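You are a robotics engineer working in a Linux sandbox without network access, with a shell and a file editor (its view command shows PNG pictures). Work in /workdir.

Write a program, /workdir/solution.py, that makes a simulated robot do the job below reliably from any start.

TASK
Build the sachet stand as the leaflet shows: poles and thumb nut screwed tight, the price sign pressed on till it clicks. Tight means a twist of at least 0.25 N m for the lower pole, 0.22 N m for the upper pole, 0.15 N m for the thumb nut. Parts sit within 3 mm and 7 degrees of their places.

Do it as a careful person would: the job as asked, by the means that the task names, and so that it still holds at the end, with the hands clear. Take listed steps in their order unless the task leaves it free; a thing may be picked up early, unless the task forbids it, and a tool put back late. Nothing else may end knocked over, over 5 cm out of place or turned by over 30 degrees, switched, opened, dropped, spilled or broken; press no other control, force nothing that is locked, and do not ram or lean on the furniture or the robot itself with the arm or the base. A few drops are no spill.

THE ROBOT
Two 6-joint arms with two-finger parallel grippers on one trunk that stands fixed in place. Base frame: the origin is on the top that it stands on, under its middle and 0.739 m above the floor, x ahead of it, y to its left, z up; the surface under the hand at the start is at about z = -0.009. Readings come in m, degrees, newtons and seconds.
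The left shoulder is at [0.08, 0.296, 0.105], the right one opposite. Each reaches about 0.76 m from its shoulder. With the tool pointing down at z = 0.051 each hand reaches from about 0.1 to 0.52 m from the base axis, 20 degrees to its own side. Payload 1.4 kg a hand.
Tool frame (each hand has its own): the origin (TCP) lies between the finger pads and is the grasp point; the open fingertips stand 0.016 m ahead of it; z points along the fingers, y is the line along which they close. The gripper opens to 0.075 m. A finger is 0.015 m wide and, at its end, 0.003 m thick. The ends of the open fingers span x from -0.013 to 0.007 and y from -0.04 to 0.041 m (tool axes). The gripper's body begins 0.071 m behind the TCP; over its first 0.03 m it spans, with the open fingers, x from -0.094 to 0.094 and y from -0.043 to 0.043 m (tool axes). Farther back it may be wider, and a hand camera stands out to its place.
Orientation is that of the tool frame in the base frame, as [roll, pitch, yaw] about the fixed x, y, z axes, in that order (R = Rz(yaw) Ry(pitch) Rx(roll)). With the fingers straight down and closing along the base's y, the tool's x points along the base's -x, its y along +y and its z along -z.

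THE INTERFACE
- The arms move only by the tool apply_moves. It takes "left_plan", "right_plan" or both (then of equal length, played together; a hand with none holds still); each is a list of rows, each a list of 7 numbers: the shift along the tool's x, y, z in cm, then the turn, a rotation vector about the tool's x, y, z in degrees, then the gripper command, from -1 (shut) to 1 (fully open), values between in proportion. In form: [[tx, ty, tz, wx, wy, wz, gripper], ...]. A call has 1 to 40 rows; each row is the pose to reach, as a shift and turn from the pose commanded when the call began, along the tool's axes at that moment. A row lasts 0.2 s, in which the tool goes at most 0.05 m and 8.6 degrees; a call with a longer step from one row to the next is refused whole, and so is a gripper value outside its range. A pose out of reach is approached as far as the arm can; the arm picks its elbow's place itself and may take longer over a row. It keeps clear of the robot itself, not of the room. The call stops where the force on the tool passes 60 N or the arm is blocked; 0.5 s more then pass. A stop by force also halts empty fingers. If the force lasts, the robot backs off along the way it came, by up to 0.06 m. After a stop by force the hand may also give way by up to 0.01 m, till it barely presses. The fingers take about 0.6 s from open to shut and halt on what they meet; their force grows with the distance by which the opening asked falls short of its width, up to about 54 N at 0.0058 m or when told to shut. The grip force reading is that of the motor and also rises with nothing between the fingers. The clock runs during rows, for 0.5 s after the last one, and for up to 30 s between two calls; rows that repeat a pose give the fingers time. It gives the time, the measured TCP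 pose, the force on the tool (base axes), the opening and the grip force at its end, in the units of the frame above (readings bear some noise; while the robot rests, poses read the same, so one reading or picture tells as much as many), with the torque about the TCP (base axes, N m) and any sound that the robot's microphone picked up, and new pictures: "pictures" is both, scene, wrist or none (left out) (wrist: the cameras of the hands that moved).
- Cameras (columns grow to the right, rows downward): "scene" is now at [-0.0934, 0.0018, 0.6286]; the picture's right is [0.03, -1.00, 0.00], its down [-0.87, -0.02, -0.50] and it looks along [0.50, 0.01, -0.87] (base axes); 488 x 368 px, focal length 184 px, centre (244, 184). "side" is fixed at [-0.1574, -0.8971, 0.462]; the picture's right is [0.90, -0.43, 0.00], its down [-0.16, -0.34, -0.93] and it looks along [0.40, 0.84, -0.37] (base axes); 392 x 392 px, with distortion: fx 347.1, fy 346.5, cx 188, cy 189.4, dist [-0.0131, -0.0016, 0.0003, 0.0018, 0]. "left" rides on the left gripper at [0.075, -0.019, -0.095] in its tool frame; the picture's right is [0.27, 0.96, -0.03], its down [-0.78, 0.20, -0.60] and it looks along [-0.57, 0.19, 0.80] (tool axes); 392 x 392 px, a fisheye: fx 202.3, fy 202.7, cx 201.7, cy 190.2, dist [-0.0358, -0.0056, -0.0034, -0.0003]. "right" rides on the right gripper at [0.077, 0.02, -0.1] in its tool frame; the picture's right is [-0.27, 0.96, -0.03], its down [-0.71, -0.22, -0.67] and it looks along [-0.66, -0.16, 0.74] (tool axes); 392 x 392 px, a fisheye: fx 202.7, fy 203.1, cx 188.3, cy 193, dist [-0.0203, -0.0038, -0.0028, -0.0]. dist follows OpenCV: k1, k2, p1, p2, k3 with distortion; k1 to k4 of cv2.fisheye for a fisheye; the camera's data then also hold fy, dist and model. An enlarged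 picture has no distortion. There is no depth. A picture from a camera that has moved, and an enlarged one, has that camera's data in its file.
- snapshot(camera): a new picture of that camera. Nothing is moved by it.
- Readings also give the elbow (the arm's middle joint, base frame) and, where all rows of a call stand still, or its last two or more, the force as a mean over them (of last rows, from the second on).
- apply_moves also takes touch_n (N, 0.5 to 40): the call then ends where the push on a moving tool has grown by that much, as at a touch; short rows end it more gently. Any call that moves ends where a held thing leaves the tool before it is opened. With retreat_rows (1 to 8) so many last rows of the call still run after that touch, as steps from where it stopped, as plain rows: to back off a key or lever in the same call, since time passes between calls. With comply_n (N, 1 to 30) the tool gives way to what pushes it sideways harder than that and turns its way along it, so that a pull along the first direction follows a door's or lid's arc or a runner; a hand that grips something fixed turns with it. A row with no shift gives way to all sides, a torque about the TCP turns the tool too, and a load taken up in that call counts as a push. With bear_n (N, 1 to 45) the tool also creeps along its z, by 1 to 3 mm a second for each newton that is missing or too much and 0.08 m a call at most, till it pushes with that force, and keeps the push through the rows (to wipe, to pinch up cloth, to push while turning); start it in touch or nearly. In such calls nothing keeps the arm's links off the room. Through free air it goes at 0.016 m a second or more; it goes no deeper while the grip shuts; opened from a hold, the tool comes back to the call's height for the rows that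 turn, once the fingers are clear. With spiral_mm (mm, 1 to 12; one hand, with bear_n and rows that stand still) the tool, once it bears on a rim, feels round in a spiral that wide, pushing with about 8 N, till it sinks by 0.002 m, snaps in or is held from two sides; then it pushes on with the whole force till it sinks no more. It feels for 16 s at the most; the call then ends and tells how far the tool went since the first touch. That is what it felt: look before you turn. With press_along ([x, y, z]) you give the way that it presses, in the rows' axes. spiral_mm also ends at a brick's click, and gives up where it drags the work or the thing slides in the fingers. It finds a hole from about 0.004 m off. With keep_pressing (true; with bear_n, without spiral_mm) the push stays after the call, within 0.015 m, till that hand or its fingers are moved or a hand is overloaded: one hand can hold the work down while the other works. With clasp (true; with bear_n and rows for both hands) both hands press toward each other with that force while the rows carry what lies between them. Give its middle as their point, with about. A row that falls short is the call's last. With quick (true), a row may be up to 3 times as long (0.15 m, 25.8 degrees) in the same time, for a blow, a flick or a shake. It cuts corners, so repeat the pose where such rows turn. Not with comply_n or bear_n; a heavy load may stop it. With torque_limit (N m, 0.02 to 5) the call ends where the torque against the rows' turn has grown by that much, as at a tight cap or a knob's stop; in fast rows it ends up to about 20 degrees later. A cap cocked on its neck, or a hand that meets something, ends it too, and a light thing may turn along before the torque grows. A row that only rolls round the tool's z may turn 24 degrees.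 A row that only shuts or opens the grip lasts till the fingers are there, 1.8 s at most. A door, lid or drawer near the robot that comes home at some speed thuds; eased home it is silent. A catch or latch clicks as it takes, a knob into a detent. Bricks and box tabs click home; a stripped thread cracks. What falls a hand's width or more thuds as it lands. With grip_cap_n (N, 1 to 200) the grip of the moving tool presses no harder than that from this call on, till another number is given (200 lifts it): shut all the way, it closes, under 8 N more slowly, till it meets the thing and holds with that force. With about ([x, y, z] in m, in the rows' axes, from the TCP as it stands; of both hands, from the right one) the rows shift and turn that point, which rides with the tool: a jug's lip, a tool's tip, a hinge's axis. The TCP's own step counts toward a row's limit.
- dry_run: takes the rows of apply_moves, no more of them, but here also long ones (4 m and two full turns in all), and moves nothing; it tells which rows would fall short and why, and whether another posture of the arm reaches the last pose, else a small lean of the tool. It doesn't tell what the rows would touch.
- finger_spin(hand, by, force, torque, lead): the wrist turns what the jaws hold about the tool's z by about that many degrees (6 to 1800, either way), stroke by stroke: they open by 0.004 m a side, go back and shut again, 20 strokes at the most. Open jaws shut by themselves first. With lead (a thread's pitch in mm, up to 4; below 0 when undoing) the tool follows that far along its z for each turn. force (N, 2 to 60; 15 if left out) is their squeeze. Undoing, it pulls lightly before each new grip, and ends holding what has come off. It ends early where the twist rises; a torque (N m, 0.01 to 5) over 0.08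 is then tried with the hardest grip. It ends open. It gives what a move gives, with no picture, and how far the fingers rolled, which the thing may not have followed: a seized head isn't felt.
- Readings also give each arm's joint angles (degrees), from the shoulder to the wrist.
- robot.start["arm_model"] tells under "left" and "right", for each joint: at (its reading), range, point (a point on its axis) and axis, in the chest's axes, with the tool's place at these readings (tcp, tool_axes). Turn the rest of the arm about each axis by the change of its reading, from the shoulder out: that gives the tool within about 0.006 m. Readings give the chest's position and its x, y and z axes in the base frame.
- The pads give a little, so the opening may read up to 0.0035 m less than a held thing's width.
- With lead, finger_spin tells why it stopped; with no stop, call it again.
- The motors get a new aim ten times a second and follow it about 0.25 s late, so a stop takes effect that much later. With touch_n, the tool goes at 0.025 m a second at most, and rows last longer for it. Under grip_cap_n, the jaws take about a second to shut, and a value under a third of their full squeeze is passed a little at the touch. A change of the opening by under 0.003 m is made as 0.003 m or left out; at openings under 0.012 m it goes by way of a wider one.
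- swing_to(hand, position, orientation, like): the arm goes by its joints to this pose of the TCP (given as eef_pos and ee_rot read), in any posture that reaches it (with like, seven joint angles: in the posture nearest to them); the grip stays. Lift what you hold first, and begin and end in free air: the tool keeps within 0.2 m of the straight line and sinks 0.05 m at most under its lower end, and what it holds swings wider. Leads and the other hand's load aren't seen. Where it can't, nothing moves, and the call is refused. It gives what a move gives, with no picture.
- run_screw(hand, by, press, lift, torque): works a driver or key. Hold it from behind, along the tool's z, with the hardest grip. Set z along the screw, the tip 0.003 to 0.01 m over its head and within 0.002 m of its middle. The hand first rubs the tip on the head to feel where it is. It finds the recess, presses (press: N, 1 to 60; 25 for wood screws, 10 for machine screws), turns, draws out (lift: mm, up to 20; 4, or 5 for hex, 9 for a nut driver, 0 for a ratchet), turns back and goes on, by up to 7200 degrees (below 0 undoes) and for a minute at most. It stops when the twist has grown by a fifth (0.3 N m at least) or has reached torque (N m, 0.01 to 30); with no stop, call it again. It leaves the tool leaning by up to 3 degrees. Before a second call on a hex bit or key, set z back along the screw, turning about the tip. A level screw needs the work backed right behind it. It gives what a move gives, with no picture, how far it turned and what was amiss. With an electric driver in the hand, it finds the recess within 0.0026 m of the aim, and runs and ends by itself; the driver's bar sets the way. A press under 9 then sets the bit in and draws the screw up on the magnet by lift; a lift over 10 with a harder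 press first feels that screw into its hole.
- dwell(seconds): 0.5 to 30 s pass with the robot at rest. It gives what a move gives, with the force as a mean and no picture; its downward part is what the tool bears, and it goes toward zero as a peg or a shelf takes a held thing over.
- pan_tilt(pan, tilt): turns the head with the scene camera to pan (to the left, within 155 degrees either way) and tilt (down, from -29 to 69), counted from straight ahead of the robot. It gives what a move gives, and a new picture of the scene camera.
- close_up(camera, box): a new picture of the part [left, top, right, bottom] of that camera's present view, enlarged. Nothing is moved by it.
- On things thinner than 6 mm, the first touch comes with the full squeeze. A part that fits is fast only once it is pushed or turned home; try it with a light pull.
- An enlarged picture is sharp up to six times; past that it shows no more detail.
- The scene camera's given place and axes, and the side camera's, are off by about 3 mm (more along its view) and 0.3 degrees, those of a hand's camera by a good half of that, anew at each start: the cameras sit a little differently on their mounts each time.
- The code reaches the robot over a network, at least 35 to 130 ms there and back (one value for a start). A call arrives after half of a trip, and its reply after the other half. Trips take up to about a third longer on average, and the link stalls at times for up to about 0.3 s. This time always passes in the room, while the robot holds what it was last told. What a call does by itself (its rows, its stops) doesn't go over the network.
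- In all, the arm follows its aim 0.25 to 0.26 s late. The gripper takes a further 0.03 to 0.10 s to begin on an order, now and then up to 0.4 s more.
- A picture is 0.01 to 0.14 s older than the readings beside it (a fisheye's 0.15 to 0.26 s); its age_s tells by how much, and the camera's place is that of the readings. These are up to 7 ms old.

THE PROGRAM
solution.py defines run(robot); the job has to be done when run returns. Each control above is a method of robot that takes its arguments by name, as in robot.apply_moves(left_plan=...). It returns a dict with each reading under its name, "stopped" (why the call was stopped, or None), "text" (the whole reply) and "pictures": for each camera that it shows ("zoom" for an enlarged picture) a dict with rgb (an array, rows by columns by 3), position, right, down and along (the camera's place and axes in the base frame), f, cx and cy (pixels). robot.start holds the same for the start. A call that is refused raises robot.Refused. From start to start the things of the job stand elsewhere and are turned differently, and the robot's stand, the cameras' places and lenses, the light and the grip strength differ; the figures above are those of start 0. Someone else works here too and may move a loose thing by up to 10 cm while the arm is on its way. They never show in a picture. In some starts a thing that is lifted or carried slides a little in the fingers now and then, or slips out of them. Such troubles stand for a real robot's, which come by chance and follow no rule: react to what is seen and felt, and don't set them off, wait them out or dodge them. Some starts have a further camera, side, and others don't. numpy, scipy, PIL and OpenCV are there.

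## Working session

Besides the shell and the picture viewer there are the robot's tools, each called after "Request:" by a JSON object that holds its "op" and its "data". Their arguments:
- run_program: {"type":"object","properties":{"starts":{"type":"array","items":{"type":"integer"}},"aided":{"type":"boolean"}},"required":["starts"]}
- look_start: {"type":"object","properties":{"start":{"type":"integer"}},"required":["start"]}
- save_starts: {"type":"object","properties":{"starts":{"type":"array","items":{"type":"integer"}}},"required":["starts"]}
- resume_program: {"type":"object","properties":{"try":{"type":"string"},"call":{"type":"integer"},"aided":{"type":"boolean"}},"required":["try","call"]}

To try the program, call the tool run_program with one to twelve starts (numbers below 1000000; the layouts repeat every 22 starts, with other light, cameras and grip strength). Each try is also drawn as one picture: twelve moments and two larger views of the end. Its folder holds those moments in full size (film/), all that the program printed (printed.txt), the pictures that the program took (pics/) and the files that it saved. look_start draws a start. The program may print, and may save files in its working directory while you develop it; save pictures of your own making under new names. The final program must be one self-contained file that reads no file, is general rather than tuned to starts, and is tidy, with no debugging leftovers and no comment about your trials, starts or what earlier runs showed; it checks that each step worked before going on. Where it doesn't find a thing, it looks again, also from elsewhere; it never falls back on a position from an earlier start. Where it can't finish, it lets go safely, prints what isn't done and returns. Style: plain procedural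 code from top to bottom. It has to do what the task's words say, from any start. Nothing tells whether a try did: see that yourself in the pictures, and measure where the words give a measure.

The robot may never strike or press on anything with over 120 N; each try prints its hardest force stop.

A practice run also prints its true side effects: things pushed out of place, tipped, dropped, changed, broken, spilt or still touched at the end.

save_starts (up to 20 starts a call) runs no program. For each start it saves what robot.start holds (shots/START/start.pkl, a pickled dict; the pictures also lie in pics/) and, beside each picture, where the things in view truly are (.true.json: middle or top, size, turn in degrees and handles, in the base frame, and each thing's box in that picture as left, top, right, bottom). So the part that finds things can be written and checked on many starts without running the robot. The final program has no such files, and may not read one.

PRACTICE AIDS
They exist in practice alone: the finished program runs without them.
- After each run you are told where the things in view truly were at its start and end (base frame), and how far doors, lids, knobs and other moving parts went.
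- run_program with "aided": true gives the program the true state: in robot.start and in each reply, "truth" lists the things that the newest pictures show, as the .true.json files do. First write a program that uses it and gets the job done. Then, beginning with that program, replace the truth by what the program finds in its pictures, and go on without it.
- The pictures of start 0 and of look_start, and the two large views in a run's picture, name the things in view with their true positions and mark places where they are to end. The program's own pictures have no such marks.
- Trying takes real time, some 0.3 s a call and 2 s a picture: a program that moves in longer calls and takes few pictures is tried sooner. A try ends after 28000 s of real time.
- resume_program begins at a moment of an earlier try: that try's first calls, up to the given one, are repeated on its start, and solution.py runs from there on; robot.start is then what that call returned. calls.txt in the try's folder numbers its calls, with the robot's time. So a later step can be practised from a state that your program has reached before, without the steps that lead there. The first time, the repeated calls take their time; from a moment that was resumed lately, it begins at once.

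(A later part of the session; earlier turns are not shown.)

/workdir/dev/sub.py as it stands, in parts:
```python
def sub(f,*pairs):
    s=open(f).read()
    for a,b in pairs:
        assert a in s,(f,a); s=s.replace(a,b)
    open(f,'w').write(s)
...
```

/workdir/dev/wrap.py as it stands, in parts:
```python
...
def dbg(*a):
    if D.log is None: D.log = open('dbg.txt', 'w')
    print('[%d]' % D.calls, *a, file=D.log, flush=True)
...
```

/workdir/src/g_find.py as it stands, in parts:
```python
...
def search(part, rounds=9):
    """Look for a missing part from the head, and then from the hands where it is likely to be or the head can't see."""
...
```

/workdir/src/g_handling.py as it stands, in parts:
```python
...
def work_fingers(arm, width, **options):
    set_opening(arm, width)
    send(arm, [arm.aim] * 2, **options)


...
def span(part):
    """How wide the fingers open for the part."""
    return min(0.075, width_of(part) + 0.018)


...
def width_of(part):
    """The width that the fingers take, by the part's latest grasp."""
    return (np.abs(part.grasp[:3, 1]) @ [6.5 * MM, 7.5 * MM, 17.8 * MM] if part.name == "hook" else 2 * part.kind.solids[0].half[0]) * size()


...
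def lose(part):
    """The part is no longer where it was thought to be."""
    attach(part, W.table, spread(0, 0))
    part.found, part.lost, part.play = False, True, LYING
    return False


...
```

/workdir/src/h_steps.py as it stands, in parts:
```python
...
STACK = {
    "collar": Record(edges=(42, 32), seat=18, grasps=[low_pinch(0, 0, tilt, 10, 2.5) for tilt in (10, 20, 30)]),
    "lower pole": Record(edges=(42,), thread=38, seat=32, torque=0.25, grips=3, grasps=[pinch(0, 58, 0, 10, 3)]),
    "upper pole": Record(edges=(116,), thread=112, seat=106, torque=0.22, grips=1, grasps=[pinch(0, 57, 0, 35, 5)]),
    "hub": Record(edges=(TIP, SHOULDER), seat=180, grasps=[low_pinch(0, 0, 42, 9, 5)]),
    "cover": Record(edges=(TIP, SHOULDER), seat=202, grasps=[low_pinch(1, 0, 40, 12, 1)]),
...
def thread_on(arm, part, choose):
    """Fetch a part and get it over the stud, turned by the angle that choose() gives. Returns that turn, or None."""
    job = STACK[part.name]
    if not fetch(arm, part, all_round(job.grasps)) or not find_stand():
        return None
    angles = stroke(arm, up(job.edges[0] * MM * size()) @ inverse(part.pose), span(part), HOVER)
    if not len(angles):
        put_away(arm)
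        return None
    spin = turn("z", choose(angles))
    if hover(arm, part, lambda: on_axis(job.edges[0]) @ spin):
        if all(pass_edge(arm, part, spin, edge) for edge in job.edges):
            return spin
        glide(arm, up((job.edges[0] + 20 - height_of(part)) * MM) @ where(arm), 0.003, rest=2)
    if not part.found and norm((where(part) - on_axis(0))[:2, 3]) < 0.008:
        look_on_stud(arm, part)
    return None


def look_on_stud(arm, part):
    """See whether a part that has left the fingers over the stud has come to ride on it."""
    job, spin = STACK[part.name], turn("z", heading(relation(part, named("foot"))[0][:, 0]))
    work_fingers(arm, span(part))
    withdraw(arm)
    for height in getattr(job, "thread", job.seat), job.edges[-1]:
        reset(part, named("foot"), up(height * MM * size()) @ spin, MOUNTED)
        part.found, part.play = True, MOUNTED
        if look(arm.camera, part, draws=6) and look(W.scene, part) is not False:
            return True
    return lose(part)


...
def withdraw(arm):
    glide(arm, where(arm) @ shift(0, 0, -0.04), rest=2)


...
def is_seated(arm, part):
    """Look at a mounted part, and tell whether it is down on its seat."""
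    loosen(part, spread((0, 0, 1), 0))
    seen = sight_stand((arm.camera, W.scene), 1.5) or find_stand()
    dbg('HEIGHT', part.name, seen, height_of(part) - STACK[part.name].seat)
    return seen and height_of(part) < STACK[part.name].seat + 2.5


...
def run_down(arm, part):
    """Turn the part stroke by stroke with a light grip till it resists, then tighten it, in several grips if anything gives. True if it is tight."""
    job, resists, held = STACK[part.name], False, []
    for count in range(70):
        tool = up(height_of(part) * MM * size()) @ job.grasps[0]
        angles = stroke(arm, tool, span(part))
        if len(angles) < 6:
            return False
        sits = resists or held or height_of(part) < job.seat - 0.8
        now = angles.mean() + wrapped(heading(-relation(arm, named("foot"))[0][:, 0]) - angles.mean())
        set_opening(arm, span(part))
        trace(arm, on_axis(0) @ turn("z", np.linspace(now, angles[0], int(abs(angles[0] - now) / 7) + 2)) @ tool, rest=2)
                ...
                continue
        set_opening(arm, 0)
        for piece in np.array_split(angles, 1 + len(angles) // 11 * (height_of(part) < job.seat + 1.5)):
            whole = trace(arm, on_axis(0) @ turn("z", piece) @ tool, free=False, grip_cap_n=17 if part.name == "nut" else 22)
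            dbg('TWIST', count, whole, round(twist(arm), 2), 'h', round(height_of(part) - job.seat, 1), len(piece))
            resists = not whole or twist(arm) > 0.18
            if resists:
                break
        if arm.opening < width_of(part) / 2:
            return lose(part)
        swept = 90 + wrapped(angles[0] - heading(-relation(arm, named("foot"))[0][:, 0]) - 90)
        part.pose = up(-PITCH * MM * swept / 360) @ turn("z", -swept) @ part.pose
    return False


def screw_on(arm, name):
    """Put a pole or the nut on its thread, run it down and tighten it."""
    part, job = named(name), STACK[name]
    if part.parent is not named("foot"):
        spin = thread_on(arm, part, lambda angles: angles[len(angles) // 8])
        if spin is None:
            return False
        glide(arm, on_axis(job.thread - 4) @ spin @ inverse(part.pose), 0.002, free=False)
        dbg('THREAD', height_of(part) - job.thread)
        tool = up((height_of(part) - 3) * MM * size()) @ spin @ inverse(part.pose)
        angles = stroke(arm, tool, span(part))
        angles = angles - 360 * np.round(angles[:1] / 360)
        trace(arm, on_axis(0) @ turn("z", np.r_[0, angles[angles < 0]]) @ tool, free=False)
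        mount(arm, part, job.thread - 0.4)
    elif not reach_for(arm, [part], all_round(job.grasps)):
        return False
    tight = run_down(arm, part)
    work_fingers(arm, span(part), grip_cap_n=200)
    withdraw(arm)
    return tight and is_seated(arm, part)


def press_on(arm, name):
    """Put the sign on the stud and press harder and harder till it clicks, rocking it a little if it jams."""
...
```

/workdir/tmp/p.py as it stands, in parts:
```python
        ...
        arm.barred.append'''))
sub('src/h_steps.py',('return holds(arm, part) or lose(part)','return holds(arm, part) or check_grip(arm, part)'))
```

```bash
cd /workdir && ./dv 033_start114 745 800 'HOOK|STEP|stopped|PLAN' 200; ls runs | tail -30 | head -40; ls runs/033_start112
```

```text
[757] PLAN hook 4.8 right -.81 False
[784] HOOK down [.52 .29 -1.31 -6.08 -7.92 -.36]
[788] HOOK wiggled [-1.18 .23 -2.45 -7.8 -9.2 1.86]
[789] HOOK level [-1.93 -.85 -1.51 -.65 .66 -.14]
[790] HOOK deeper [-4.25 -2.03 -1.34 -.64 1.34 -.04]
[791] HOOK deeper [-2.75 -1.26 -1.94 -.48 1.18 .03]
[792] HOOK deeper [-2.77 -2.19 -1.88 -.59 1.09 .19]
[798] STEP 4 False
031_start14
031_start19
031_start20
031_start21
031_start25
031_start3
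032_start110
032_start113
032_start34
032_start35
032_start36
032_start37
032_start38
032_start39
032_start40
032_start41
032_start42
032_start43
033_start111
033_start112
033_start114
033_start115
033_start116
033_start117
033_start118
033_start119
033_start120
033_start121
033_start135
033_start157
calls.txt
ck_0110.pkl
ck_0145.pkl
ck_0409.pkl
ck_0597.pkl
ck_0637.pkl
ck_0707.pkl
ck_0752.pkl
ck_0818.pkl
ck_0882.pkl
ck_0950.pkl
ck_0994.pkl
ck_1030.pkl
ck_1179.pkl
dbg.txt
events.pkl
film
film.png
fit_0016_001.jpg
fit_0017_002.jpg
fit_0018_003.jpg
fit_0020_004.jpg
fit_0021_005.jpg
fit_0022_006.jpg
fit_0023_007.jpg
fit_0026_008.jpg
fit_0027_009.jpg
fit_0028_010.jpg
fit_0029_011.jpg
fit_0031_012.jpg
fit_0032_013.jpg
fit_0033_014.jpg
fit_0037_015.jpg
fit_0038_016.jpg
fit_0039_017.jpg
fit_0040_018.jpg
fit_0043_019.jpg
fit_0044_020.jpg
fit_0045_021.jpg
fit_0046_022.jpg
fit_0048_023.jpg
fit_0049_024.jpg
fit_0050_025.jpg
fit_0051_026.jpg
fit_0053_027.jpg
fit_0054_028.jpg
fit_0055_029.jpg
fit_0101_030.jpg
fit_0101_031.jpg
fit_0101_032.jpg
fit_0101_033.jpg
fit_0101_034.jpg
fit_0101_035.jpg
fit_0101_036.jpg
fit_0101_037.jpg
fit_0101_038.jpg
fit_0113_039.jpg
fit_0114_040.jpg
fit_0115_041.jpg
fit_0118_042.jpg
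fit_0120_043.jpg
fit_0124_044.jpg
fit_0126_045.jpg
fit_0127_046.jpg
fit_0128_047.jpg
fit_0129_048.jpg
fit_0131_049.jpg
fit_0132_050.jpg
fit_0134_051.jpg
fit_0142_052.jpg
fit_0143_053.jpg
fit_0144_054.jpg
fit_0145_055.jpg
fit_0147_056.jpg
fit_0148_057.jpg
fit_0149_058.jpg
fit_0150_059.jpg
fit_0151_060.jpg
fit_0152_061.jpg
fit_0153_062.jpg
fit_0155_063.jpg
fit_0157_064.jpg
fit_0161_065.jpg
fit_0165_066.jpg
fit_0166_067.jpg
fit_0173_068.jpg
fit_0174_069.jpg
fit_0175_070.jpg
fit_0176_071.jpg
fit_0177_072.jpg
fit_0179_073.jpg
fit_0181_074.jpg
fit_0185_075.jpg
fit_0187_076.jpg
fit_0188_077.jpg
fit_0189_078.jpg
fit_0190_079.jpg
fit_0191_080.jpg
fit_0192_081.jpg
fit_0194_082.jpg
fit_0195_083.jpg
fit_0196_084.jpg
fit_0197_085.jpg
fit_0198_086.jpg
fit_0199_087.jpg
fit_0201_088.jpg
fit_0211_089.jpg
fit_0212_090.jpg
fit_0225_091.jpg
fit_0226_092.jpg
fit_0239_093.jpg
fit_0240_094.jpg
fit_0250_095.jpg
fit_0251_096.jpg
fit_0252_097.jpg
fit_0253_098.jpg
fit_0276_099.jpg
fit_0277_100.jpg
fit_0278_101.jpg
fit_0279_102.jpg
fit_0301_103.jpg
fit_0302_104.jpg
fit_0303_105.jpg
fit_0304_106.jpg
fit_0327_107.jpg
fit_0328_108.jpg
fit_0329_109.jpg
fit_0330_110.jpg
fit_0353_111.jpg
fit_0354_112.jpg
fit_0355_113.jpg
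fit_0356_114.jpg
fit_0379_115.jpg
fit_0380_116.jpg
fit_0381_117.jpg
fit_0382_118.jpg
fit_0406_119.jpg
fit_0407_120.jpg
fit_0408_121.jpg
fit_0409_122.jpg
fit_0410_123.jpg
fit_0411_124.jpg
fit_0413_125.jpg
fit_0415_126.jpg
fit_0419_127.jpg
fit_0420_128.jpg
fit_0421_129.jpg
fit_0423_130.jpg
fit_0424_131.jpg
fit_0425_132.jpg
fit_0426_133.jpg
fit_0428_134.jpg
fit_0429_135.jpg
fit_0430_136.jpg
fit_0431_137.jpg
fit_0433_138.jpg
fit_0442_139.jpg
fit_0443_140.jpg
fit_0456_141.jpg
fit_0457_142.jpg
fit_0470_143.jpg
fit_0471_144.jpg
fit_0488_145.jpg
fit_0489_146.jpg
fit_0499_147.jpg
fit_0500_148.jpg
fit_0501_149.jpg
fit_0524_150.jpg
fit_0525_151.jpg
fit_0526_152.jpg
fit_0547_153.jpg
fit_0548_154.jpg
fit_0549_155.jpg
fit_0571_156.jpg
fit_0572_157.jpg
fit_0573_158.jpg
fit_0596_159.jpg
fit_0597_160.jpg
fit_0600_161.jpg
fit_0602_162.jpg
fit_0604_163.jpg
fit_0609_164.jpg
fit_0610_165.jpg
fit_0612_166.jpg
fit_0613_167.jpg
fit_0614_168.jpg
fit_0615_169.jpg
fit_0616_170.jpg
fit_0618_171.jpg
fit_0619_172.jpg
fit_0620_173.jpg
fit_0621_174.jpg
fit_0622_175.jpg
fit_0624_176.jpg
fit_0635_177.jpg
fit_0636_178.jpg
fit_0637_179.jpg
fit_0643_180.jpg
fit_0644_181.jpg
fit_0646_182.jpg
fit_0648_183.jpg
fit_0652_184.jpg
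fit_0654_185.jpg
fit_0661_186.jpg
fit_0663_187.jpg
fit_0664_188.jpg
fit_0666_189.jpg
fit_0668_190.jpg
fit_0672_191.jpg
fit_0673_192.jpg
fit_0675_193.jpg
fit_0676_194.jpg
fit_0677_195.jpg
fit_0678_196.jpg
fit_0679_197.jpg
fit_0680_198.jpg
fit_0682_199.jpg
fit_0683_200.jpg
fit_0684_201.jpg
fit_0685_202.jpg
fit_0686_203.jpg
fit_0688_204.jpg
fit_0691_205.jpg
fit_0692_206.jpg
fit_0693_207.jpg
fit_0697_208.jpg
fit_0703_209.jpg
fit_0704_210.jpg
fit_0705_211.jpg
fit_0706_212.jpg
fit_0707_213.jpg
fit_0709_214.jpg
fit_0711_215.jpg
fit_0717_216.jpg
fit_0718_217.jpg
fit_0719_218.jpg
fit_0721_219.jpg
fit_0722_220.jpg
fit_0723_221.jpg
fit_0724_222.jpg
fit_0725_223.jpg
fit_0726_224.jpg
fit_0728_225.jpg
fit_0729_226.jpg
fit_0730_227.jpg
fit_0731_228.jpg
fit_0732_229.jpg
fit_0734_230.jpg
fit_0737_231.jpg
fit_0738_232.jpg
fit_0739_233.jpg
fit_0743_234.jpg
fit_0749_235.jpg
fit_0750_236.jpg
fit_0751_237.jpg
fit_0752_238.jpg
fit_0755_239.jpg
fit_0757_240.jpg
fit_0761_241.jpg
fit_0764_242.jpg
fit_0765_243.jpg
fit_0772_244.jpg
fit_0773_245.jpg
fit_0775_246.jpg
fit_0777_247.jpg
fit_0781_248.jpg
fit_0782_249.jpg
fit_0783_250.jpg
fit_0785_251.jpg
fit_0786_252.jpg
fit_0787_253.jpg
fit_0788_254.jpg
fit_0789_255.jpg
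fit_0791_256.jpg
fit_0792_257.jpg
fit_0793_258.jpg
fit_0794_259.jpg
fit_0795_260.jpg
fit_0797_261.jpg
fit_0800_262.jpg
fit_0801_263.jpg
fit_0802_264.jpg
fit_0809_265.jpg
fit_0815_266.jpg
fit_0816_267.jpg
fit_0817_268.jpg
fit_0818_269.jpg
fit_0820_270.jpg
fit_0822_271.jpg
fit_0824_272.jpg
fit_0828_273.jpg
fit_0830_274.jpg
fit_0831_275.jpg
fit_0838_276.jpg
fit_0840_277.jpg
fit_0842_278.jpg
fit_0847_279.jpg
fit_0848_280.jpg
fit_0849_281.jpg
fit_0851_282.jpg
fit_0852_283.jpg
fit_0853_284.jpg
fit_0854_285.jpg
fit_0855_286.jpg
fit_0857_287.jpg
fit_0858_288.jpg
fit_0859_289.jpg
fit_0860_290.jpg
fit_0861_291.jpg
fit_0862_292.jpg
fit_0864_293.jpg
fit_0867_294.jpg
fit_0868_295.jpg
fit_0869_296.jpg
fit_0873_297.jpg
fit_0879_298.jpg
fit_0880_299.jpg
fit_0881_300.jpg
fit_0882_301.jpg
fit_0885_302.jpg
fit_0887_303.jpg
fit_0889_304.jpg
fit_0894_305.jpg
fit_0897_306.jpg
fit_0904_307.jpg
fit_0905_308.jpg
fit_0908_309.jpg
fit_0910_310.jpg
fit_0914_311.jpg
fit_0915_312.jpg
fit_0916_313.jpg
fit_0919_314.jpg
fit_0920_315.jpg
fit_0921_316.jpg
fit_0922_317.jpg
fit_0923_318.jpg
fit_0925_319.jpg
fit_0926_320.jpg
fit_0927_321.jpg
fit_0928_322.jpg
fit_0929_323.jpg
fit_0931_324.jpg
fit_0934_325.jpg
fit_0935_326.jpg
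fit_0936_327.jpg
fit_0940_328.jpg
fit_0946_329.jpg
fit_0947_330.jpg
fit_0948_331.jpg
fit_0949_332.jpg
fit_0950_333.jpg
fit_0951_334.jpg
fit_0953_335.jpg
fit_0955_336.jpg
fit_0959_337.jpg
fit_0960_338.jpg
fit_0961_339.jpg
fit_0963_340.jpg
fit_0964_341.jpg
fit_0965_342.jpg
fit_0966_343.jpg
fit_0967_344.jpg
fit_0969_345.jpg
fit_0970_346.jpg
fit_0971_347.jpg
fit_0972_348.jpg
fit_0973_349.jpg
fit_0975_350.jpg
fit_0978_351.jpg
fit_0979_352.jpg
fit_0980_353.jpg
fit_0984_354.jpg
fit_0989_355.jpg
fit_0990_356.jpg
fit_0991_357.jpg
fit_0992_358.jpg
fit_0993_359.jpg
fit_0994_360.jpg
fit_0995_361.jpg
fit_0997_362.jpg
fit_0999_363.jpg
fit_1005_364.jpg
fit_1007_365.jpg
fit_1008_366.jpg
fit_1009_367.jpg
fit_1010_368.jpg
fit_1011_369.jpg
fit_1012_370.jpg
fit_1014_371.jpg
fit_1015_372.jpg
fit_1016_373.jpg
fit_1017_374.jpg
fit_1018_375.jpg
fit_1019_376.jpg
fit_1021_377.jpg
fit_1029_378.jpg
fit_1030_379.jpg
fit_1031_380.jpg
fit_1033_381.jpg
fit_1035_382.jpg
fit_1040_383.jpg
fit_1041_384.jpg
fit_1043_385.jpg
fit_1044_386.jpg
fit_1046_387.jpg
fit_1047_388.jpg
fit_1049_389.jpg
fit_1060_390.jpg
fit_1061_391.jpg
fit_1068_392.jpg
fit_1069_393.jpg
fit_1076_394.jpg
fit_1077_395.jpg
fit_1084_396.jpg
fit_1085_397.jpg
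fit_1092_398.jpg
fit_1093_399.jpg
fit_1100_400.jpg
fit_1101_401.jpg
fit_1106_402.jpg
fit_1107_403.jpg
fit_1130_404.jpg
fit_1131_405.jpg
fit_1153_406.jpg
fit_1154_407.jpg
fit_1178_408.jpg
fit_1179_409.jpg
fit_1181_410.jpg
fit_1181_411.jpg
fit_1181_412.jpg
fit_1181_413.jpg
fit_1181_414.jpg
fit_1181_415.jpg
fit_1181_416.jpg
fit_1181_417.jpg
fit_1186_418.jpg
fit_1209_419.jpg
fit_1209_420.jpg
fit_1209_421.jpg
fit_1209_422.jpg
fit_1209_423.jpg
fit_1209_424.jpg
fit_1209_425.jpg
fit_1209_426.jpg
fit_1209_427.jpg
fit_1209_428.jpg
fit_1209_429.jpg
fit_1219_430.jpg
fit_1219_431.jpg
fit_1219_432.jpg
fit_1219_433.jpg
fit_1219_434.jpg
fit_1219_435.jpg
fit_1219_436.jpg
fit_1219_437.jpg
fit_1224_438.jpg
fit_1226_439.jpg
fit_1230_440.jpg
fit_1232_441.jpg
fit_1233_442.jpg
fit_1240_443.jpg
fit_1241_444.jpg
fit_1243_445.jpg
fit_1245_446.jpg
fit_1249_447.jpg
fit_1250_448.jpg
fit_1251_449.jpg
fit_1253_450.jpg
fit_1254_451.jpg
fit_1255_452.jpg
fit_1256_453.jpg
fit_1257_454.jpg
fit_1258_455.jpg
fit_1260_456.jpg
fit_1261_457.jpg
fit_1262_458.jpg
fit_1263_459.jpg
fit_1264_460.jpg
fit_1266_461.jpg
fit_1281_462.jpg
fit_1282_463.jpg
pics
printed.txt
scan_0011.pkl
scan_0068.pkl
scan_0078.pkl
scan_0080.pkl
scan_0088.pkl
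scan_0090.pkl
scan_0098.pkl
scan_0101.pkl
scan_0109.pkl
scan_1181.pkl
scan_1197.pkl
scan_1207.pkl
scan_1209.pkl
scan_1217.pkl
scan_1219.pkl
solution.py
```

```bash
cd /workdir && cat > dev/tights.py <<'E'
import re,glob,sys,numpy as np
for d in sorted(sum([glob.glob(f'runs/{p}_start*') for p in sys.argv[1:]],[])):
    out=[];cur=[];free=[]
    for l in open(d+'/dbg.txt'):
        m=re.search(r'TIGHT \[(.*?)\]',l)
        if m: v=sorted(map(float,m.group(1).split())); cur.append(v[-4])
        m=re.search(r'TWIST \d+ True (\S+) h (\S+)',l)
        if m and float(m.group(2))>2: free.append(float(m.group(1)))
        m=re.search(r'STEP (lower pole|upper pole|nut)',l)
        if m: out.append(m.group(1)[0]+' f%.2f '%(np.median(free) if free else -1)+' '.join('%.2f'%c for c in cur)); cur=[];free=[]
    print(d[5:], ' | '.join(out[:4]).replace('0.','.'))
E
python3 dev/tights.py 029 032 033
```

```text
029_start12 l f-1.00  | l f.05 .64 .60 .68 | u f.05 .70 | n f.06 .71
029_start13 l f.07 .50 .49 .53 .50 .49 .44 | u f.05 .56 | n f.07 .36 .58
029_start14 l f.04 .65 .66 .72 | u f.06 .77 | n f.07 .70
029_start15 l f.06 .60 .53 .48 .47 .46 .47 | u f.06 .57 | n f.07 .53
029_start16 l f-1.00  | l f-1.00 
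029_start17 l f.05 .63 .61 .64 | u f.06 .69 | n f.07 .64
029_start18 l f.04 .39 .40 .38 .41 .38 .41 | u f.06 .40 .44 .44 .46 | n f.08 .44 .45 .46
029_start19 l f.05 .64 .58 .65 | u f.05 .67 | n f.06 .69
029_start20 l f.04 .55 .50 .49 .49 .51 .46 | u f.04 .54 | n f.07 .48
029_start21 l f.03 .63 .57 .58 | u f.05 .63 | n f.07 .66
032_start110 l f.06 .66 .65 .65 | u f.03 .65 | n f.07 .63
032_start113 l f.07 .57 .51 .52 .48 .49 .49 | u f.04 .57
032_start34 l f.05 .54 .55 .63 .51 .52 .54 | u f.07 .59 | n f.07 .55
032_start35 l f.05 .50 .48 .47 .50 .45 .45 | u f.06 .53 | n f.07 .32 .55
032_start36 l f.04 .67 .66 .68 | u f-1.00  | u f.04 .70 | n f-1.00 
032_start37 l f.04 .62 .57 .69 | u f.07 .66 | n f.06 .55
032_start38 l f.04 .68 .65 .69 | u f.04 .62 | n f.06 .79
032_start39 l f.04 .65 .59 .64 | u f.07 .68 | n f.07 .68
032_start40 l f.06 .62 .59 .64 | u f.04 .65 | n f.08 .61
032_start41 l f.04 .66 .62 .69 | u f.05 .70 | n f.06 .71
032_start42 l f.05 .74 .70 .76 | u f.07 .70 | n f.07 .66
032_start43 l f.06 .63 .61 .64 | u f.04 .66 | n f.07 .68
033_start111 l f.06 .50 .49 .49 .49 .46 .47 | u f.08 .51 .49 .50 .56 | n f.07 .47
033_start112 l f.05 .36 .37 .36 .36 .37 .37 | u f.04 .42 .42 .42 .44 | n f.07 .45 .44 .48
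033_start114 l f.06 .56 .53 .50 .49 .49 .49 | u f.06 .52 .64 | n f.07 .61
033_start115 l f.06 .69 .67 .70 | u f.05 .86 | n f.07 .77
033_start116 l f.03 .66 .65 .71 | u f.04 .69 | n f.06 .62
033_start117 l f.04 .69 .66 .72 | u f.05 .77 | n f.08 .84
033_start118 l f.04 .66 .64 .67 | u f.07 .73 | n f.06 .69
033_start119 l f.03 .52 .45 .45 .46 .45 .49 | u f.05 .48 .55 | n f.07  | n f-1.00 
033_start120 l f.05 .65 .65 .67 | u f.07 .84 | n f.07 .71
033_start121 l f.04 .52 .47 .58 .52 .52 .49 | u f.04 .48 .55 | n f.08 .58
033_start135 l f.06 .67 .65 .69 | u f.06 .81 | n f.07 .65
033_start157 l f.05 .55 .52 .53 .49 .50 .51 | u f.05 .58 | n f.07 .55
```

```bash
cd /workdir && cp -r src tmp/src_033 && python3 - <<'E'
import sys; sys.path.insert(0,'dev')
from sub import *
sub('src/h_steps.py',
("""    job, resists, held = STACK[part.name], False, []
""","""    job, resists, held, misses = STACK[part.name], False, [], 0
"""),
("""        if arm.opening < width_of(part) / 2:
            return lose(part)
""","""        misses = misses + 1 if arm.opening < width_of(part) / 2 else 0
        if misses > 1:
            return lose(part)
"""),
("""    work_fingers(arm, span(part), grip_cap_n=200)
    withdraw(arm)
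    return tight and is_seated(arm, part)
""","""    work_fingers(arm, span(part), grip_cap_n=200)
    withdraw(arm)
    if not part.found:
        look_on_stud(arm, part)
    return tight and is_seated(arm, part)
"""),
("""        look_on_stud(arm, part)
    return None
""","""        work_fingers(arm, span(part))
        withdraw(arm)
        look_on_stud(arm, part)
    return None
"""),
("""    work_fingers(arm, span(part))
    withdraw(arm)
    for height in getattr""","""    for height in getattr"""))
E
grep -n "look_on_stud" -B3 -A3 src/h_steps.py | head -60; cat src/a_head.py src/f_motion.py
```

```text
146-    if not part.found and norm((where(part) - on_axis(0))[:2, 3]) < 0.008:
147-        work_fingers(arm, span(part))
148-        withdraw(arm)
149:        look_on_stud(arm, part)
150-    return None
151-
152-
153:def look_on_stud(arm, part):
154-    """See whether a part that has left the fingers over the stud has come to ride on it."""
155-    job, spin = STACK[part.name], turn("z", heading(relation(part, named("foot"))[0][:, 0]))
156-    for height in getattr(job, "thread", job.seat), job.edges[-1]:
--
323-    work_fingers(arm, span(part), grip_cap_n=200)
324-    withdraw(arm)
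325-    if not part.found:
326:        look_on_stud(arm, part)
327-    return tight and is_seated(arm, part)
328-
329-
"""Builds the sachet stand: collar, two poles, hub, six hooks, cover, thumb nut and price sign.

One Kalman filter holds the poses of all parts together with the errors of both arms and of the cameras.
It is fed by fitting the parts' outlines to enlarged pictures. Poses are 4 x 4 matrices in metres,
joint angles are in degrees, and the drawings of the parts and of the arm are in millimetres.
"""
import contextlib
import itertools
import re
from types import SimpleNamespace as Record

import cv2
import numpy as np
from scipy.linalg import block_diag
from scipy.spatial import ConvexHull
from scipy.spatial.transform import Rotation

MM, DEG = 0.001, np.pi / 180
inverse, norm = np.linalg.inv, np.linalg.norm
W = Record()


# ---------------------------------------------------------------- moving

def beads(link, start, end, radius, count):
    return [(link, *point, radius) for point in np.linspace(start, end, count)]


def finger_beads():
    rows = [(13, -3, 2, 3), (8, -8, 3, 3), (2, -13, 4, 3.2), (-6, -19, 4, 4), (-16, -26, 4, 5.5), (-28, -35, 4, 7.5), (-44, -50, 4, 10),
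            (-60, -72, 5, 11)]
    return np.array([(x, radius * 0.7 - 0.6, z, radius) for z, back, count, radius in rows for x in np.linspace(7 - radius, back, count)]) * MM


FINGER_BEADS = finger_beads()
ARM_BEADS = np.array(
    beads(1, (0, 0, 70), (0, 0, 264), 55, 5) + beads(2, (30, 0, 45), (245, 0, 60), 52, 6) + beads(3, (0, 0, -40), (0, 0, -74), 44, 2)
    + beads(3, (35, 0, -70), (60, 0, -70), 40, 2) + beads(5, (-44, 0, -170), (-44, 0, -105), 35, 4)
    + beads(5, (0, 0, -125), (60, 0, -118), 16, 4) + beads(5, (88, -18, -110), (88, 18, -110), 23, 2)
    + [bead for x in (-81, -56, -30, -4) for bead in beads(5, (x, -31, -83), (x, 31, -83), 16, 4)])
OPEN_HAND = [(5, body) for body in hand_solids(75, 3)]
MAST = [(np.eye(4), disc(50, 0, 100), 1), (shift(0, 0, 0.1) @ turn("y", -14), disc(30, 0, 600), 1)]

# The robot keeps these beads of the left arm (the right one's are mirrored) out of its trunk and of the arm's own first two links.
OWN_BEADS = np.array(
    [(2, 120, 0, 60, 30), (2, 173, 0, 57, 28), (2, 234, 0, 20, 37), (2, 283, 0, 30, 44), (3, -12, 0, -78, 30), (3, 77, 0, -25, 35),
     (5, 83, -19, -113, 26), (5, 103, -15, -93, 7)]
    + [(5, x, side * y, z, radius) for side in (-1, 1) for x, y, z, radius in
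       [(0, 56, -61, 19), (5, 45, -27, 16), (2, 41, 12, 16), (-36, 37, -29, 25), (-80, 50, -62, 26), (-50, 20, -66, 50)]])
TRUNK = [(shift(0.007, 0, 0), disc(32, 0, 70), 1), (MAST[1][0] @ shift(-0.007, 0, 0), disc(10, 0, 600), 1),
         *[(shift(0.061, y, 0), block((-29, 29), (-102, 102), (0, 51)), 1) for y in (-0.3, 0.3)]]
FIRST_LINKS = [[(np.eye(4), block((-34, 34), (-24, 24), (65, 147)), 1), (shift(0.018, 0, 0), disc(39, 90, 120), 1)],
               [(np.eye(4), block((-32, 32), (-12, 12), (-20, 300)), 1)]]


def things(spared):
    """What stands on and round the table, as (pose, body, growth)."""
    return [(where(W.table) @ T, body, 1) for T, body in W.scenery + W.clutter] + [
        (where(part), body, size()) for part in W.parts for body in part.kind.bodies
        if part.found and not any(part is other for other in spared)]


def obstacles(arm, spared, parked=False):
    """Everything that this arm must not touch; the other arm is taken where it is, or else as parked."""
    bodies = things([*spared] + [part for part in W.parts if part.parent is arm])
    other = other_arm(arm)
    links = link_poses(other.base.pose, parking(other) if parked else true_joints(other, other.q))
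    return bodies + [(links[k], body, 1) for k, body in ARM_SOLIDS + OPEN_HAND]


def distance_to(bodies, points):
    """How far each point is from the nearest of the bodies; 0.2 m at the most."""
    flat = points.reshape(-1, 3).T.astype(np.float32, order="C")
    nearest, low, high = np.full(flat.shape[1], 0.2, np.float32), flat.min(1), flat.max(1)
    for T, body, growth in bodies:
        middle = T[:3, 3] + T[:3, :3] @ body.middle * growth
        if norm(middle - middle.clip(low, high)) < norm(body.half) + 0.12:
            x, y, z = np.abs(np.float32(T[:3, :3].T) @ (flat - np.float32(middle)[:, None]))
            x, y, z = (value - float(half * growth) for value, half in zip((np.sqrt(x * x + y * y), 0, z) if body.turned else (x, y, z), body.half))
            outside = np.sqrt(np.maximum(x, 0) ** 2 + np.maximum(y, 0) ** 2 + np.maximum(z, 0) ** 2)
            nearest = np.minimum(nearest, outside + np.minimum(np.maximum(np.maximum(x, y), z), 0))
    return nearest.reshape(points.shape[:-1])


def own_room(arm, links, load):
    """For each set of link poses, how far the arm and the beads of its load are from where the robot would meet itself."""
    groups = [(k, OWN_BEADS[OWN_BEADS[:, 0] == k, 1:] * [1, arm.side, 1, 1] * MM) for k in (2, 3, 5)] + [(5, group + [0, 0, 0, 0.012]) for group in load]
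    points = np.concatenate([carry(links[k], group[:, :3]) for k, group in groups], axis=1)
    room, wrist = distance_to(TRUNK, points), len(groups[0][1])
    for link, bodies in zip(links, FIRST_LINKS):
        room[:, wrist:] = np.minimum(room[:, wrist:], distance_to(bodies, carry(inverse(link), points[:, wrist:])))
    ahead_of_shoulder = (inverse(links[0]) @ links[4])[:, 0, 3] - 0.04
    return np.minimum((room - np.concatenate([group[:, 3] for _, group in groups])).min(1), ahead_of_shoulder)


def clearance(arm, q, bodies, opening=None, loaded=True):
    """For each set of true joint angles, the least distance to the bodies, to the table and to the robot itself."""
    q = np.atleast_2d(q)
    links = link_poses(arm.base.pose, q)
    finger = FINGER_BEADS + [0, (arm.opening if opening is None else opening) / 2, 0, 0]
    load = [carry(scaled(part.pose), part.kind.corners[::max(3, len(part.kind.corners) // 24) | 1]) @ np.eye(3, 4)
            for part in W.parts if part.parent is arm and loaded]
    groups = [(k, ARM_BEADS[ARM_BEADS[:, 0] == k, 1:] * MM) for k in (1, 2, 3, 5)] + [(5, np.vstack([finger, finger * [1, -1, 1, 1], *load]))]
    points = np.concatenate([carry(links[k], group[:, :3]) for k, group in groups], axis=1)
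    radii = np.concatenate([group[:, 3] for _, group in groups])
    own = np.minimum(own_room(arm, links, load) + 5 * MM, own_room(arm, link_poses(arm.nominal, q - W.x[arm.offset]), []))
    return [(distance_to(bodies, points) - radii).min(1), (points[..., 2] - W.table.pose[2, 3] - radii).min(1), own]


def other_arm(arm):
    return W.arms[arm is W.arms[0]]


def true_joints(arm, q):
    return q + joint_errors(arm, q) @ W.x


def read_joints(arm, q):
    """What the motors read when the joints truly stand at q."""
    return q - joint_errors(arm, q) @ W.x


def order(control, **arguments):
    """Run one of the robot's controls and take in its readings."""
    W.reply = getattr(W.robot, control)(**arguments)
    for sound in re.findall(r"\b(click|snap|pop)\b", W.reply["text"].partition("heard")[2].partition("\n")[0]):
        W.clicked = sound != "pop"
    for arm in W.arms:
        note_joints(arm, joints_for(arm.nominal, read_pose(W.reply, arm.name)))
        arm.opening = W.reply[arm.name + "_grip_width"]
    return W.reply


def send(arm, aims, **options):
    """Command the tool through these poses, one a row where a row can go so far. False if the robot stopped on the way."""
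    aims = list(aims)
    while aims:
        rows, row = [], np.zeros(6)
        while aims and len(rows) < 40 and norm(row[3:]) < 140 * DEG:
            step = gap(np.eye(4), inverse(arm.aim) @ aims[0]) - row
            excess = max(1, norm(step[:3]) / 0.045, norm(step[3:]) / (8 * DEG))
            row, aims = row + step / excess, aims if excess > 1 else aims[1:]
            rows.append([*(row[:3] * 100).tolist(), *(row[3:] / DEG).tolist(), arm.grip])
        reply = order("apply_moves", **{arm.name + "_plan": rows}, **options)
        arm.aim, arm.gripped = arm.aim @ nudged(np.eye(4), row), arm.grip
        if reply["stopped"] or "out of reach" in reply["text"]:
            short = norm((read_pose(reply, arm.name) - arm.aim)[:3, 3]) > 0.02
            relax(arm)
            if reply["stopped"] or short:
                return False
    return True


def between(arm, start, end, stride, swivel):
    """Joint angles from start (left out) to end, such that the tool goes so far (m, degrees) at most from one to the next."""
    tools = link_poses(arm.nominal, np.linspace(start, end, 13))[5]
    steps = np.array([gap(A, B) for A, B in zip(tools, tools[1:])])
    count = 12 * max(norm(steps[:, :3], axis=1).max() / stride, norm(steps[:, 3:], axis=1).max() / (swivel * DEG))
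    return np.linspace(start, end, int(max(count, np.abs(end - start).max() / (1.5 * swivel))) + 2)[1:]


def follow(arm, path, rest=1, free=True, **options):
    """Lead the motors along a path of joint angles, aiming as far ahead of it as their friction holds them back."""
    start = last = arm.q
    lead, sense, aims = joints_for(arm.nominal, arm.aim) - start, np.zeros(6), []
    for q in path:
        going, (back, forth) = np.abs(q - last) > 0.08, friction(arm, q)
        sense, last = np.where(going, np.sign(q - last), sense), np.where(going, q, last)
        lead = np.where(going, np.where(sense > 0, forth, back), lead)
        aims.append(np.clip(q + lead, *JOINT_RANGE))
    if not send(arm, link_poses(arm.nominal, np.array(aims + aims[-1:] * rest))[5], **options):
        return False
    short = np.clip(path[-1] - arm.q, -0.4, 0.4)
    if free and rest and not options and norm(W.reply[arm.name + "_contact_force"]) < 6:
        arm.drag = np.clip(arm.drag + np.array([sense < 0, sense > 0]) * short * 0.5, -0.7, 0.7)
    return True


def raised(arm, q, rise, back=0):
    """Joint angles that lift the tool from q and draw it back along its fingers."""
    return joints_for(arm.nominal, shift(0, 0, rise) @ link_poses(arm.nominal, q)[5] @ shift(0, 0, -back))


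def route(arm, goal):
    """Stops for the true joint angles on a way to the goal that keeps clear of everything, or None."""
    ends, bodies = np.array([true_joints(arm, arm.q), goal]), obstacles(arm, ())
    tight, places = np.array(clearance(arm, ends, bodies)) - 1.5 * MM, link_poses(arm.nominal, ends)[5][:, :3, 3]

    def clear(start, end):
        path = between(arm, start, end, 0.02, 8)
        away = norm(link_poses(arm.nominal, path)[5][:, None, :3, 3] - places, axis=2)
        wanted = (np.minimum(tight[:, None], 12 * MM) + 0.15 * np.maximum(away - 0.04, 0)).min(2)
        wanted[2] = min(tight[2].min(), 15 * MM)
        return (clearance(arm, path, bodies) >= np.minimum(wanted, 22 * MM)).all()

    trees = [[[q]] for q in ends]
    ideas, stops = [detours(arm, tree) for tree in trees], list(ends) if clear(*ends) else None
    for side in [0, 1] * 300:
        if stops:
            break
        way, q = next(ideas[side])
        q = np.clip(q, *(JOINT_RANGE + [[3], [-3]] + W.x[arm.offset]))
        if not np.isnan(q).any() and clear(way[-1], q):
            trees[side].append(way + [q])
            nearest = sorted(trees[1 - side], key=lambda other: norm((other[-1] - q)[:5]))[:4]
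            stops = next(((way + [q] + other[::-1])[::1 - 2 * side] for other in nearest if clear(q, other[-1])), None)
    for k in range(len(stops or ()) - 2, 0, -1):
        if clear(stops[k - 1], stops[k + 1]):
            del stops[k]
    return stops and stops[1:]


def travel(arm, goal, rest=3):
    """Bring the arm through free air to these true joint angles."""
    stops = route(arm, goal)
    if stops is None:
        return False
    stops = [read_joints(arm, stop) for stop in stops]
    whole = follow(arm, np.vstack([between(arm, a, b, 0.032, 5) for a, b in zip([arm.q] + stops, stops)]), rest)
    dbg('MISS', np.abs(arm.q - stops[-1]).max().round(1), rest)
    if whole and np.abs(arm.q - stops[-1]).max() > 1.5:
        relax(arm)
    return whole


def parking(arm):
    """Joint angles that fold the arm out of the other's way."""
    return np.array([-12.0, -25, 85, 80, 0, 0])


def viewpoints(arm, places, worth, height):
    """Free postures with the tool above a height, best first, and which of the places the hand's camera faces from each."""
    q = W.random.uniform([-110, -20, 60, 20, -45, -110], [60, 40, 125, 85, 45, 110], (5000, 6)) * [arm.side, 1, 1, 1, 1, 1]
    tools = link_poses(arm.base.pose, q)[5]
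    eyes = tools @ arm.camera.pose
    seen = carry(inverse(eyes), places)
    distance = norm(seen, axis=2)
    good = (seen[..., 2] > 0.7 * distance) & (seen[..., 1] < -0.05 * distance) & (distance < 0.42)
    keep = np.argsort(-worth(good, eyes) * (tools[:, 2, 3] > height), kind="stable")[:300]
    keep = keep[np.min(clearance(arm, q[keep], obstacles(arm, ())), axis=0) > 0.055]
    return q[keep], good[keep]


def calibrate(arm, views):
    """Look at the coloured parts from very different postures, which shows the errors of the arm and of its camera."""
    parts = [part for part in W.parts if part.found and part.kind.colour in PAINTS]
    places, done = np.array([where(part)[:3, 3] for part in parts]).reshape(-1, 3), [true_joints(arm, arm.q)]
    q, good = viewpoints(arm, places, lambda good, _: np.minimum(good.sum(1), 4), 0.1)
    worth = np.minimum(good.sum(1), 4)
    for _ in range(min(3 * views, len(q))):
        best = np.argmax(worth * np.min([norm((q - other) * [1, 2, 1, 1, 1.5, 0.6], axis=1) for other in done], axis=0))
        worth[best] = 0
        if len(done) <= views and travel(arm, q[best]):
            done.append(q[best])
            distance = norm(places - where(arm.camera)[:3, 3], axis=1)
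            for k in sorted(np.flatnonzero(good[best]), key=lambda k: (parts[k].name == "hook", distance[k]))[:4]:
                look(arm.camera, parts[k], draws=8 * (len(done) < 4))


def friction(arm, q):
    """By how many degrees each joint trails its aim at q, going backward and going forward."""
    reach = 0.79 * np.sin(q[1] * DEG) + 0.5 * np.sin((q[1] + q[2] - 14) * DEG)
    hand = 0.13 * np.sin((180 - q[1] - q[2] - q[3]) * DEG)
    band = [0.3, 0.3 + 0.9 * abs(reach + hand), 0.95, 0.5 + 5.5 * abs(hand), 0.62 + 0.7 * abs(np.sin(q[4] * DEG)), 0.52]
    return np.outer([-1, 1], band) - [0, 0.05, 0.15, 0, 0, 0] + arm.drag


def relax(arm):
    """Command the pose that the tool has got to, so that it presses on nothing and the command is known."""
    pose = read_pose(W.reply, arm.name)
    with contextlib.suppress(W.robot.Refused):
        order("swing_to", hand=arm.name, position=W.reply[arm.name + "_eef_pos"], orientation=W.reply[arm.name + "_ee_rot"])
    arm.aim = pose


def park(arm):
    return np.abs(true_joints(arm, arm.q) - parking(arm)).max() < 3 or travel(arm, parking(arm), 0)


def allowed(arm, tool):
    """Whether the robot lets the tool go to a true pose near its own body; a pose that it refuses is barred from then on."""
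    q = joints_for(arm.base.pose, tool)
    if min(clearance(arm, q, obstacles(arm, W.parts))[::2]) > 0.04:
        return True
    folded = read_joints(arm, q) + [-arm.side, -1, 2, 2, 0, 0]
    steps = [gap(np.eye(4), inverse(arm.aim) @ T) for T in link_poses(arm.nominal, np.linspace(arm.q, folded, 7))[5]]
    rows = [[*(step[:3] * 100).tolist(), *(step[3:] / DEG).tolist(), arm.grip] for step in steps[1:]]
    try:
        answer = W.robot.dry_run(**{arm.name + "_plan": rows})["text"]
    except W.robot.Refused:
        return True
    if "last pose" in answer and "body" in answer:
        arm.barred.append(q)
        return False
    return True


def lookout(arm, choice):
    """Joint angles that leave the head a good view of the table; the two choices hide different spots."""
    return np.array([[-15.0 if arm.side > 0 else 0.0, 0, 60, 80, 0, 0], [12.0 * arm.side, -30, 85, 80, 0, 0]][choice])


def detours(arm, ways):
    """Ideas for leading one of these ways on by a stop: first straight up or back from their start, then at random."""
    start = ways[0][0]
    for way in (0.04, 0), (0, 0.06), (0.1, 0), (0.05, 0.09), (0.2, 0):
        yield ways[0], raised(arm, start, *way)
    while True:
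        way = ways[W.random.integers(len(ways))]
        yield way, way[-1] - [0, 22, 0, 0, 0, 0]
        yield way, way[-1] * [1, 0, 0, 0, 0, 1] + W.random.uniform([0, -35, 55, 30, 0, 0], [0, 10, 110, 85, 0, 0])
        yield way, way[-1] + W.random.normal(0, [8, 8, 10, 15, 15, 25]) * W.random.uniform(0.3, 2)
```

```bash
cd /workdir && cat build.sh; cat dev/wrap.py dev/e4.py; wc -l src/*
```

```text
#!/bin/bash
# usage: build.sh [experiment file]
cd /workdir
if [ -z "$1" ]; then cat src/?_*.py > solution.py; else cat src/?_*.py dev/wrap.py "$@" > solution.py; fi
python -m py_compile solution.py && wc -l solution.py

# ======== development wrapper ========
import pickle as _pk, time as _time, traceback as _tb, os as _os
np.set_printoptions(precision=2, suppress=True, linewidth=170)
D = Record(calls=0, zooms=0, log=None, truth={}, fits=0, events=[], t0=_time.time())
NAMES={'stand foot':'foot','collar':'collar','slotted hub':'hub','hook arm':'hook','hub cover':'cover','lower pole':'lower pole','upper pole':'upper pole','thumb nut':'nut','price sign':'sign'}
def dbg(*a):
    if D.log is None: D.log = open('dbg.txt', 'w')
    print('[%d]' % D.calls, *a, file=D.log, flush=True)
_STD = ('t:', 'left_', 'right_', 'chest', 'head', 'left joints', 'right joints')
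class Spy:
    def __init__(self, robot):
        self._r, self.start, self.Refused = robot, robot.start, robot.Refused
    def __getattr__(self, name):
        def call(**kw):
            try: r = getattr(self._r, name)(**kw)
            except self.Refused as e:
                dbg('REFUSED', name, e); raise
            D.calls += 1; D.zooms += name == 'close_up'
            if name not in ('close_up', 'snapshot', 'dry_run'):
                h = kw.get('hand') or ('left' if 'left_plan' in kw else 'right')
                extra = [l for l in r['text'].split('\n') if not l.startswith(_STD)]
                dbg('  ', name, {k: (len(v) if 'plan' in k else np.round(v, 2).tolist() if not isinstance(v, str) else v) for k, v in kw.items()}, 't', r['t'], r[h + '_eef_pos'], 'F', r[h + '_contact_force'], 'M', r[h + '_ft_torque'], 'w', r[h + '_grip_width'], r[h + '_grip_force'], *extra)
                D.events.append(('move', D.calls, {k: v for k, v in r.items() if k not in ('pictures', 'text', 'truth')}, {a.name: a.aim for a in W.arms}, name, kw))
            if name == 'dry_run' and 'every' not in r['text']: dbg('DRY', r['text'][:300].replace('\n', ' '))
            if r.get('truth'): D.last = r['truth']
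            return r
        return call
_match = match
def match(view, part, play, draws=0):
    fit = _match(view, part, play, draws)
    if fit is None:
        dbg('fit', view.camera.name, part.name, None); return fit
    H, m = measurement(view.camera, part, fit)
    g = gap(relation(part, view.camera)[0], fit.pose)
    txt = '%s %s sup %.2f sh %.2f sur %.0f' % (view.camera.name, part.name, fit.support, fit.share, surprise(H, m))
    dbg('fit', txt, 'mm', np.round(g[:3] / MM, 1), 'deg', np.round(g[3:] / DEG, 1))
    D.events.append(('fit', D.calls, view.camera.name, [p is part for p in W.parts].index(True) if any(p is part for p in W.parts) else -1, fit.pose, fit.rates, fit.misfit, fit.support, fit.share, size(), D.zooms - 1, part.name))
    if view.rgb.shape[1] < 500:
        im = np.clip(view.rgb * 1.3, 0, 255).astype(np.uint8)[..., ::-1].copy()
        for u, w in zip(fit.edges.pixels, fit.weight):
            cv2.circle(im, tuple(np.round(u * 16).astype(int).tolist()), 12, (255, 255, 255) if w > 0.3 else (255, 0, 255), -1, cv2.LINE_AA, 4)
        cv2.putText(im, '%d %s' % (D.calls, txt), (2, 12), 0, 0.42, (0, 255, 255), 1, cv2.LINE_AA)
        D.fits += 1; cv2.imwrite('fit_%04d_%03d.jpg' % (D.calls, D.fits % 1000), im)
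    return fit
def checkpoint(name):
    robot, W.robot = W.robot, None
    _pk.dump((D.calls, dict(vars(W))), open('ck_%s.pkl' % name, 'wb')); W.robot = robot
    dbg('CHECKPOINT', name); print(name[:5], D.calls, end='; ')
def restore(robot, path):
    D.base, state = _pk.load(open(path, 'rb')); vars(W).update(state); W.robot = robot; D.calls = D.base
    for p in W.parts: p.kind = KINDS[p.name]; p.refuted = getattr(p, 'refuted', []); p.awry = getattr(p, 'awry', False); p.lost = getattr(p, 'lost', False); p.sure = getattr(p, 'sure', True)
    for a in W.arms: a.gripped = a.grip; a.barred = getattr(a, 'barred', [])
    W.random = np.random.default_rng(0)
def truth(name=None, camera='scene'):
    T = W.robot.snapshot(camera=camera).get('truth', [])
    return [t for t in T if name is None or NAMES.get(t['name']) in name]
def tell(*names):
    for t in truth(names): dbg('TRUTH', t['name'], t['centre'], 'yaw', t['yaw'], 'tilt', t['tilt'], t['foot_top_z'])
def tpose(t, sc):
    k = KINDS[NAMES[t['name']]]; R = turn('z', t['yaw'])
    if t['tilt'] > 45: return shift(*t['centre'][:2], 0.0125 * sc) @ R @ turn('y', 90) @ shift(0, 0, -k.middle[2] * sc)
    return shift(*t['centre'][:2], 0) @ R @ shift(-k.middle[0] * sc, 0, 0)
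def compare(T):
    for p in W.parts:
        c = carry(scaled(where(p)), p.kind.middle[None])[0]
        t = min([t for t in T if NAMES.get(t['name']) == p.name], key=lambda t: norm(c - t['centre']), default=None)
        if t and p.found: dbg('CMP', p.name, np.round((c - t['centre']) / MM, 1), 'yaw %.0f/%.0f' % (heading(where(p)[:, 0]), t['yaw']), 'tilt', t['tilt'])
_run = globals().get('run')
def run(robot):
    try: experiment(Spy(robot))
    except Exception: print(_tb.format_exc()[-200:]); dbg(_tb.format_exc())
    _pk.dump(D.events, open('events.pkl', 'wb')); print('calls', D.calls, 'real s', round(_time.time() - D.t0))
def rel(part, base):
    A, B = where(part), where(base)
    return np.round(np.r_[(A[:3, 3] - B[:3, 3]) / MM, (A[:2, 2] - B[:2, 2]) / DEG, wrapped(heading(A[:, 0]) - heading(B[:, 0]))], 1)
_attempt, _scan, _survey, _search = attempt, scan, survey, search
def attempt(step, what):
    robot, W.robot = W.robot, None; _pk.dump((D.calls, dict(vars(W))), open('ck_%04d.pkl' % D.calls, 'wb')); W.robot = robot
    ok = _attempt(step, what)
    if not ok: print('x', what, D.calls, end='; ')
    return ok
def scan(view, spots, *a):
    robot, W.robot = W.robot, None; W.view = Record(**dict(vars(view), rgb=view.rgb.clip(0, 255).astype(np.uint8), slopes={})); _pk.dump((D.calls, dict(vars(W))), open('scan_%04d.pkl' % D.calls, 'wb')); W.robot = robot; del W.view
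    return _scan(view, spots, *a)
def survey():
    _survey(); compare(truth()); dbg('size', size(), 'table', W.table.pose[2, 3])
def search(part, *a):
    c = D.calls; tell(part.name); ok = _search(part, *a); D.searches = getattr(D, 'searches', 0) + 1
    if D.searches < 8: print('s', part.name, c, int(ok), end='; ')
    assert D.searches < 25
    return ok
def experiment(robot):
    _run(robot)
    20 src/a_head.py
   158 src/b_geometry.py
   161 src/c_estimate.py
   286 src/d_vision.py
   292 src/f_motion.py
   373 src/g_find.py
   406 src/g_handling.py
   532 src/h_steps.py
  2228 total
```

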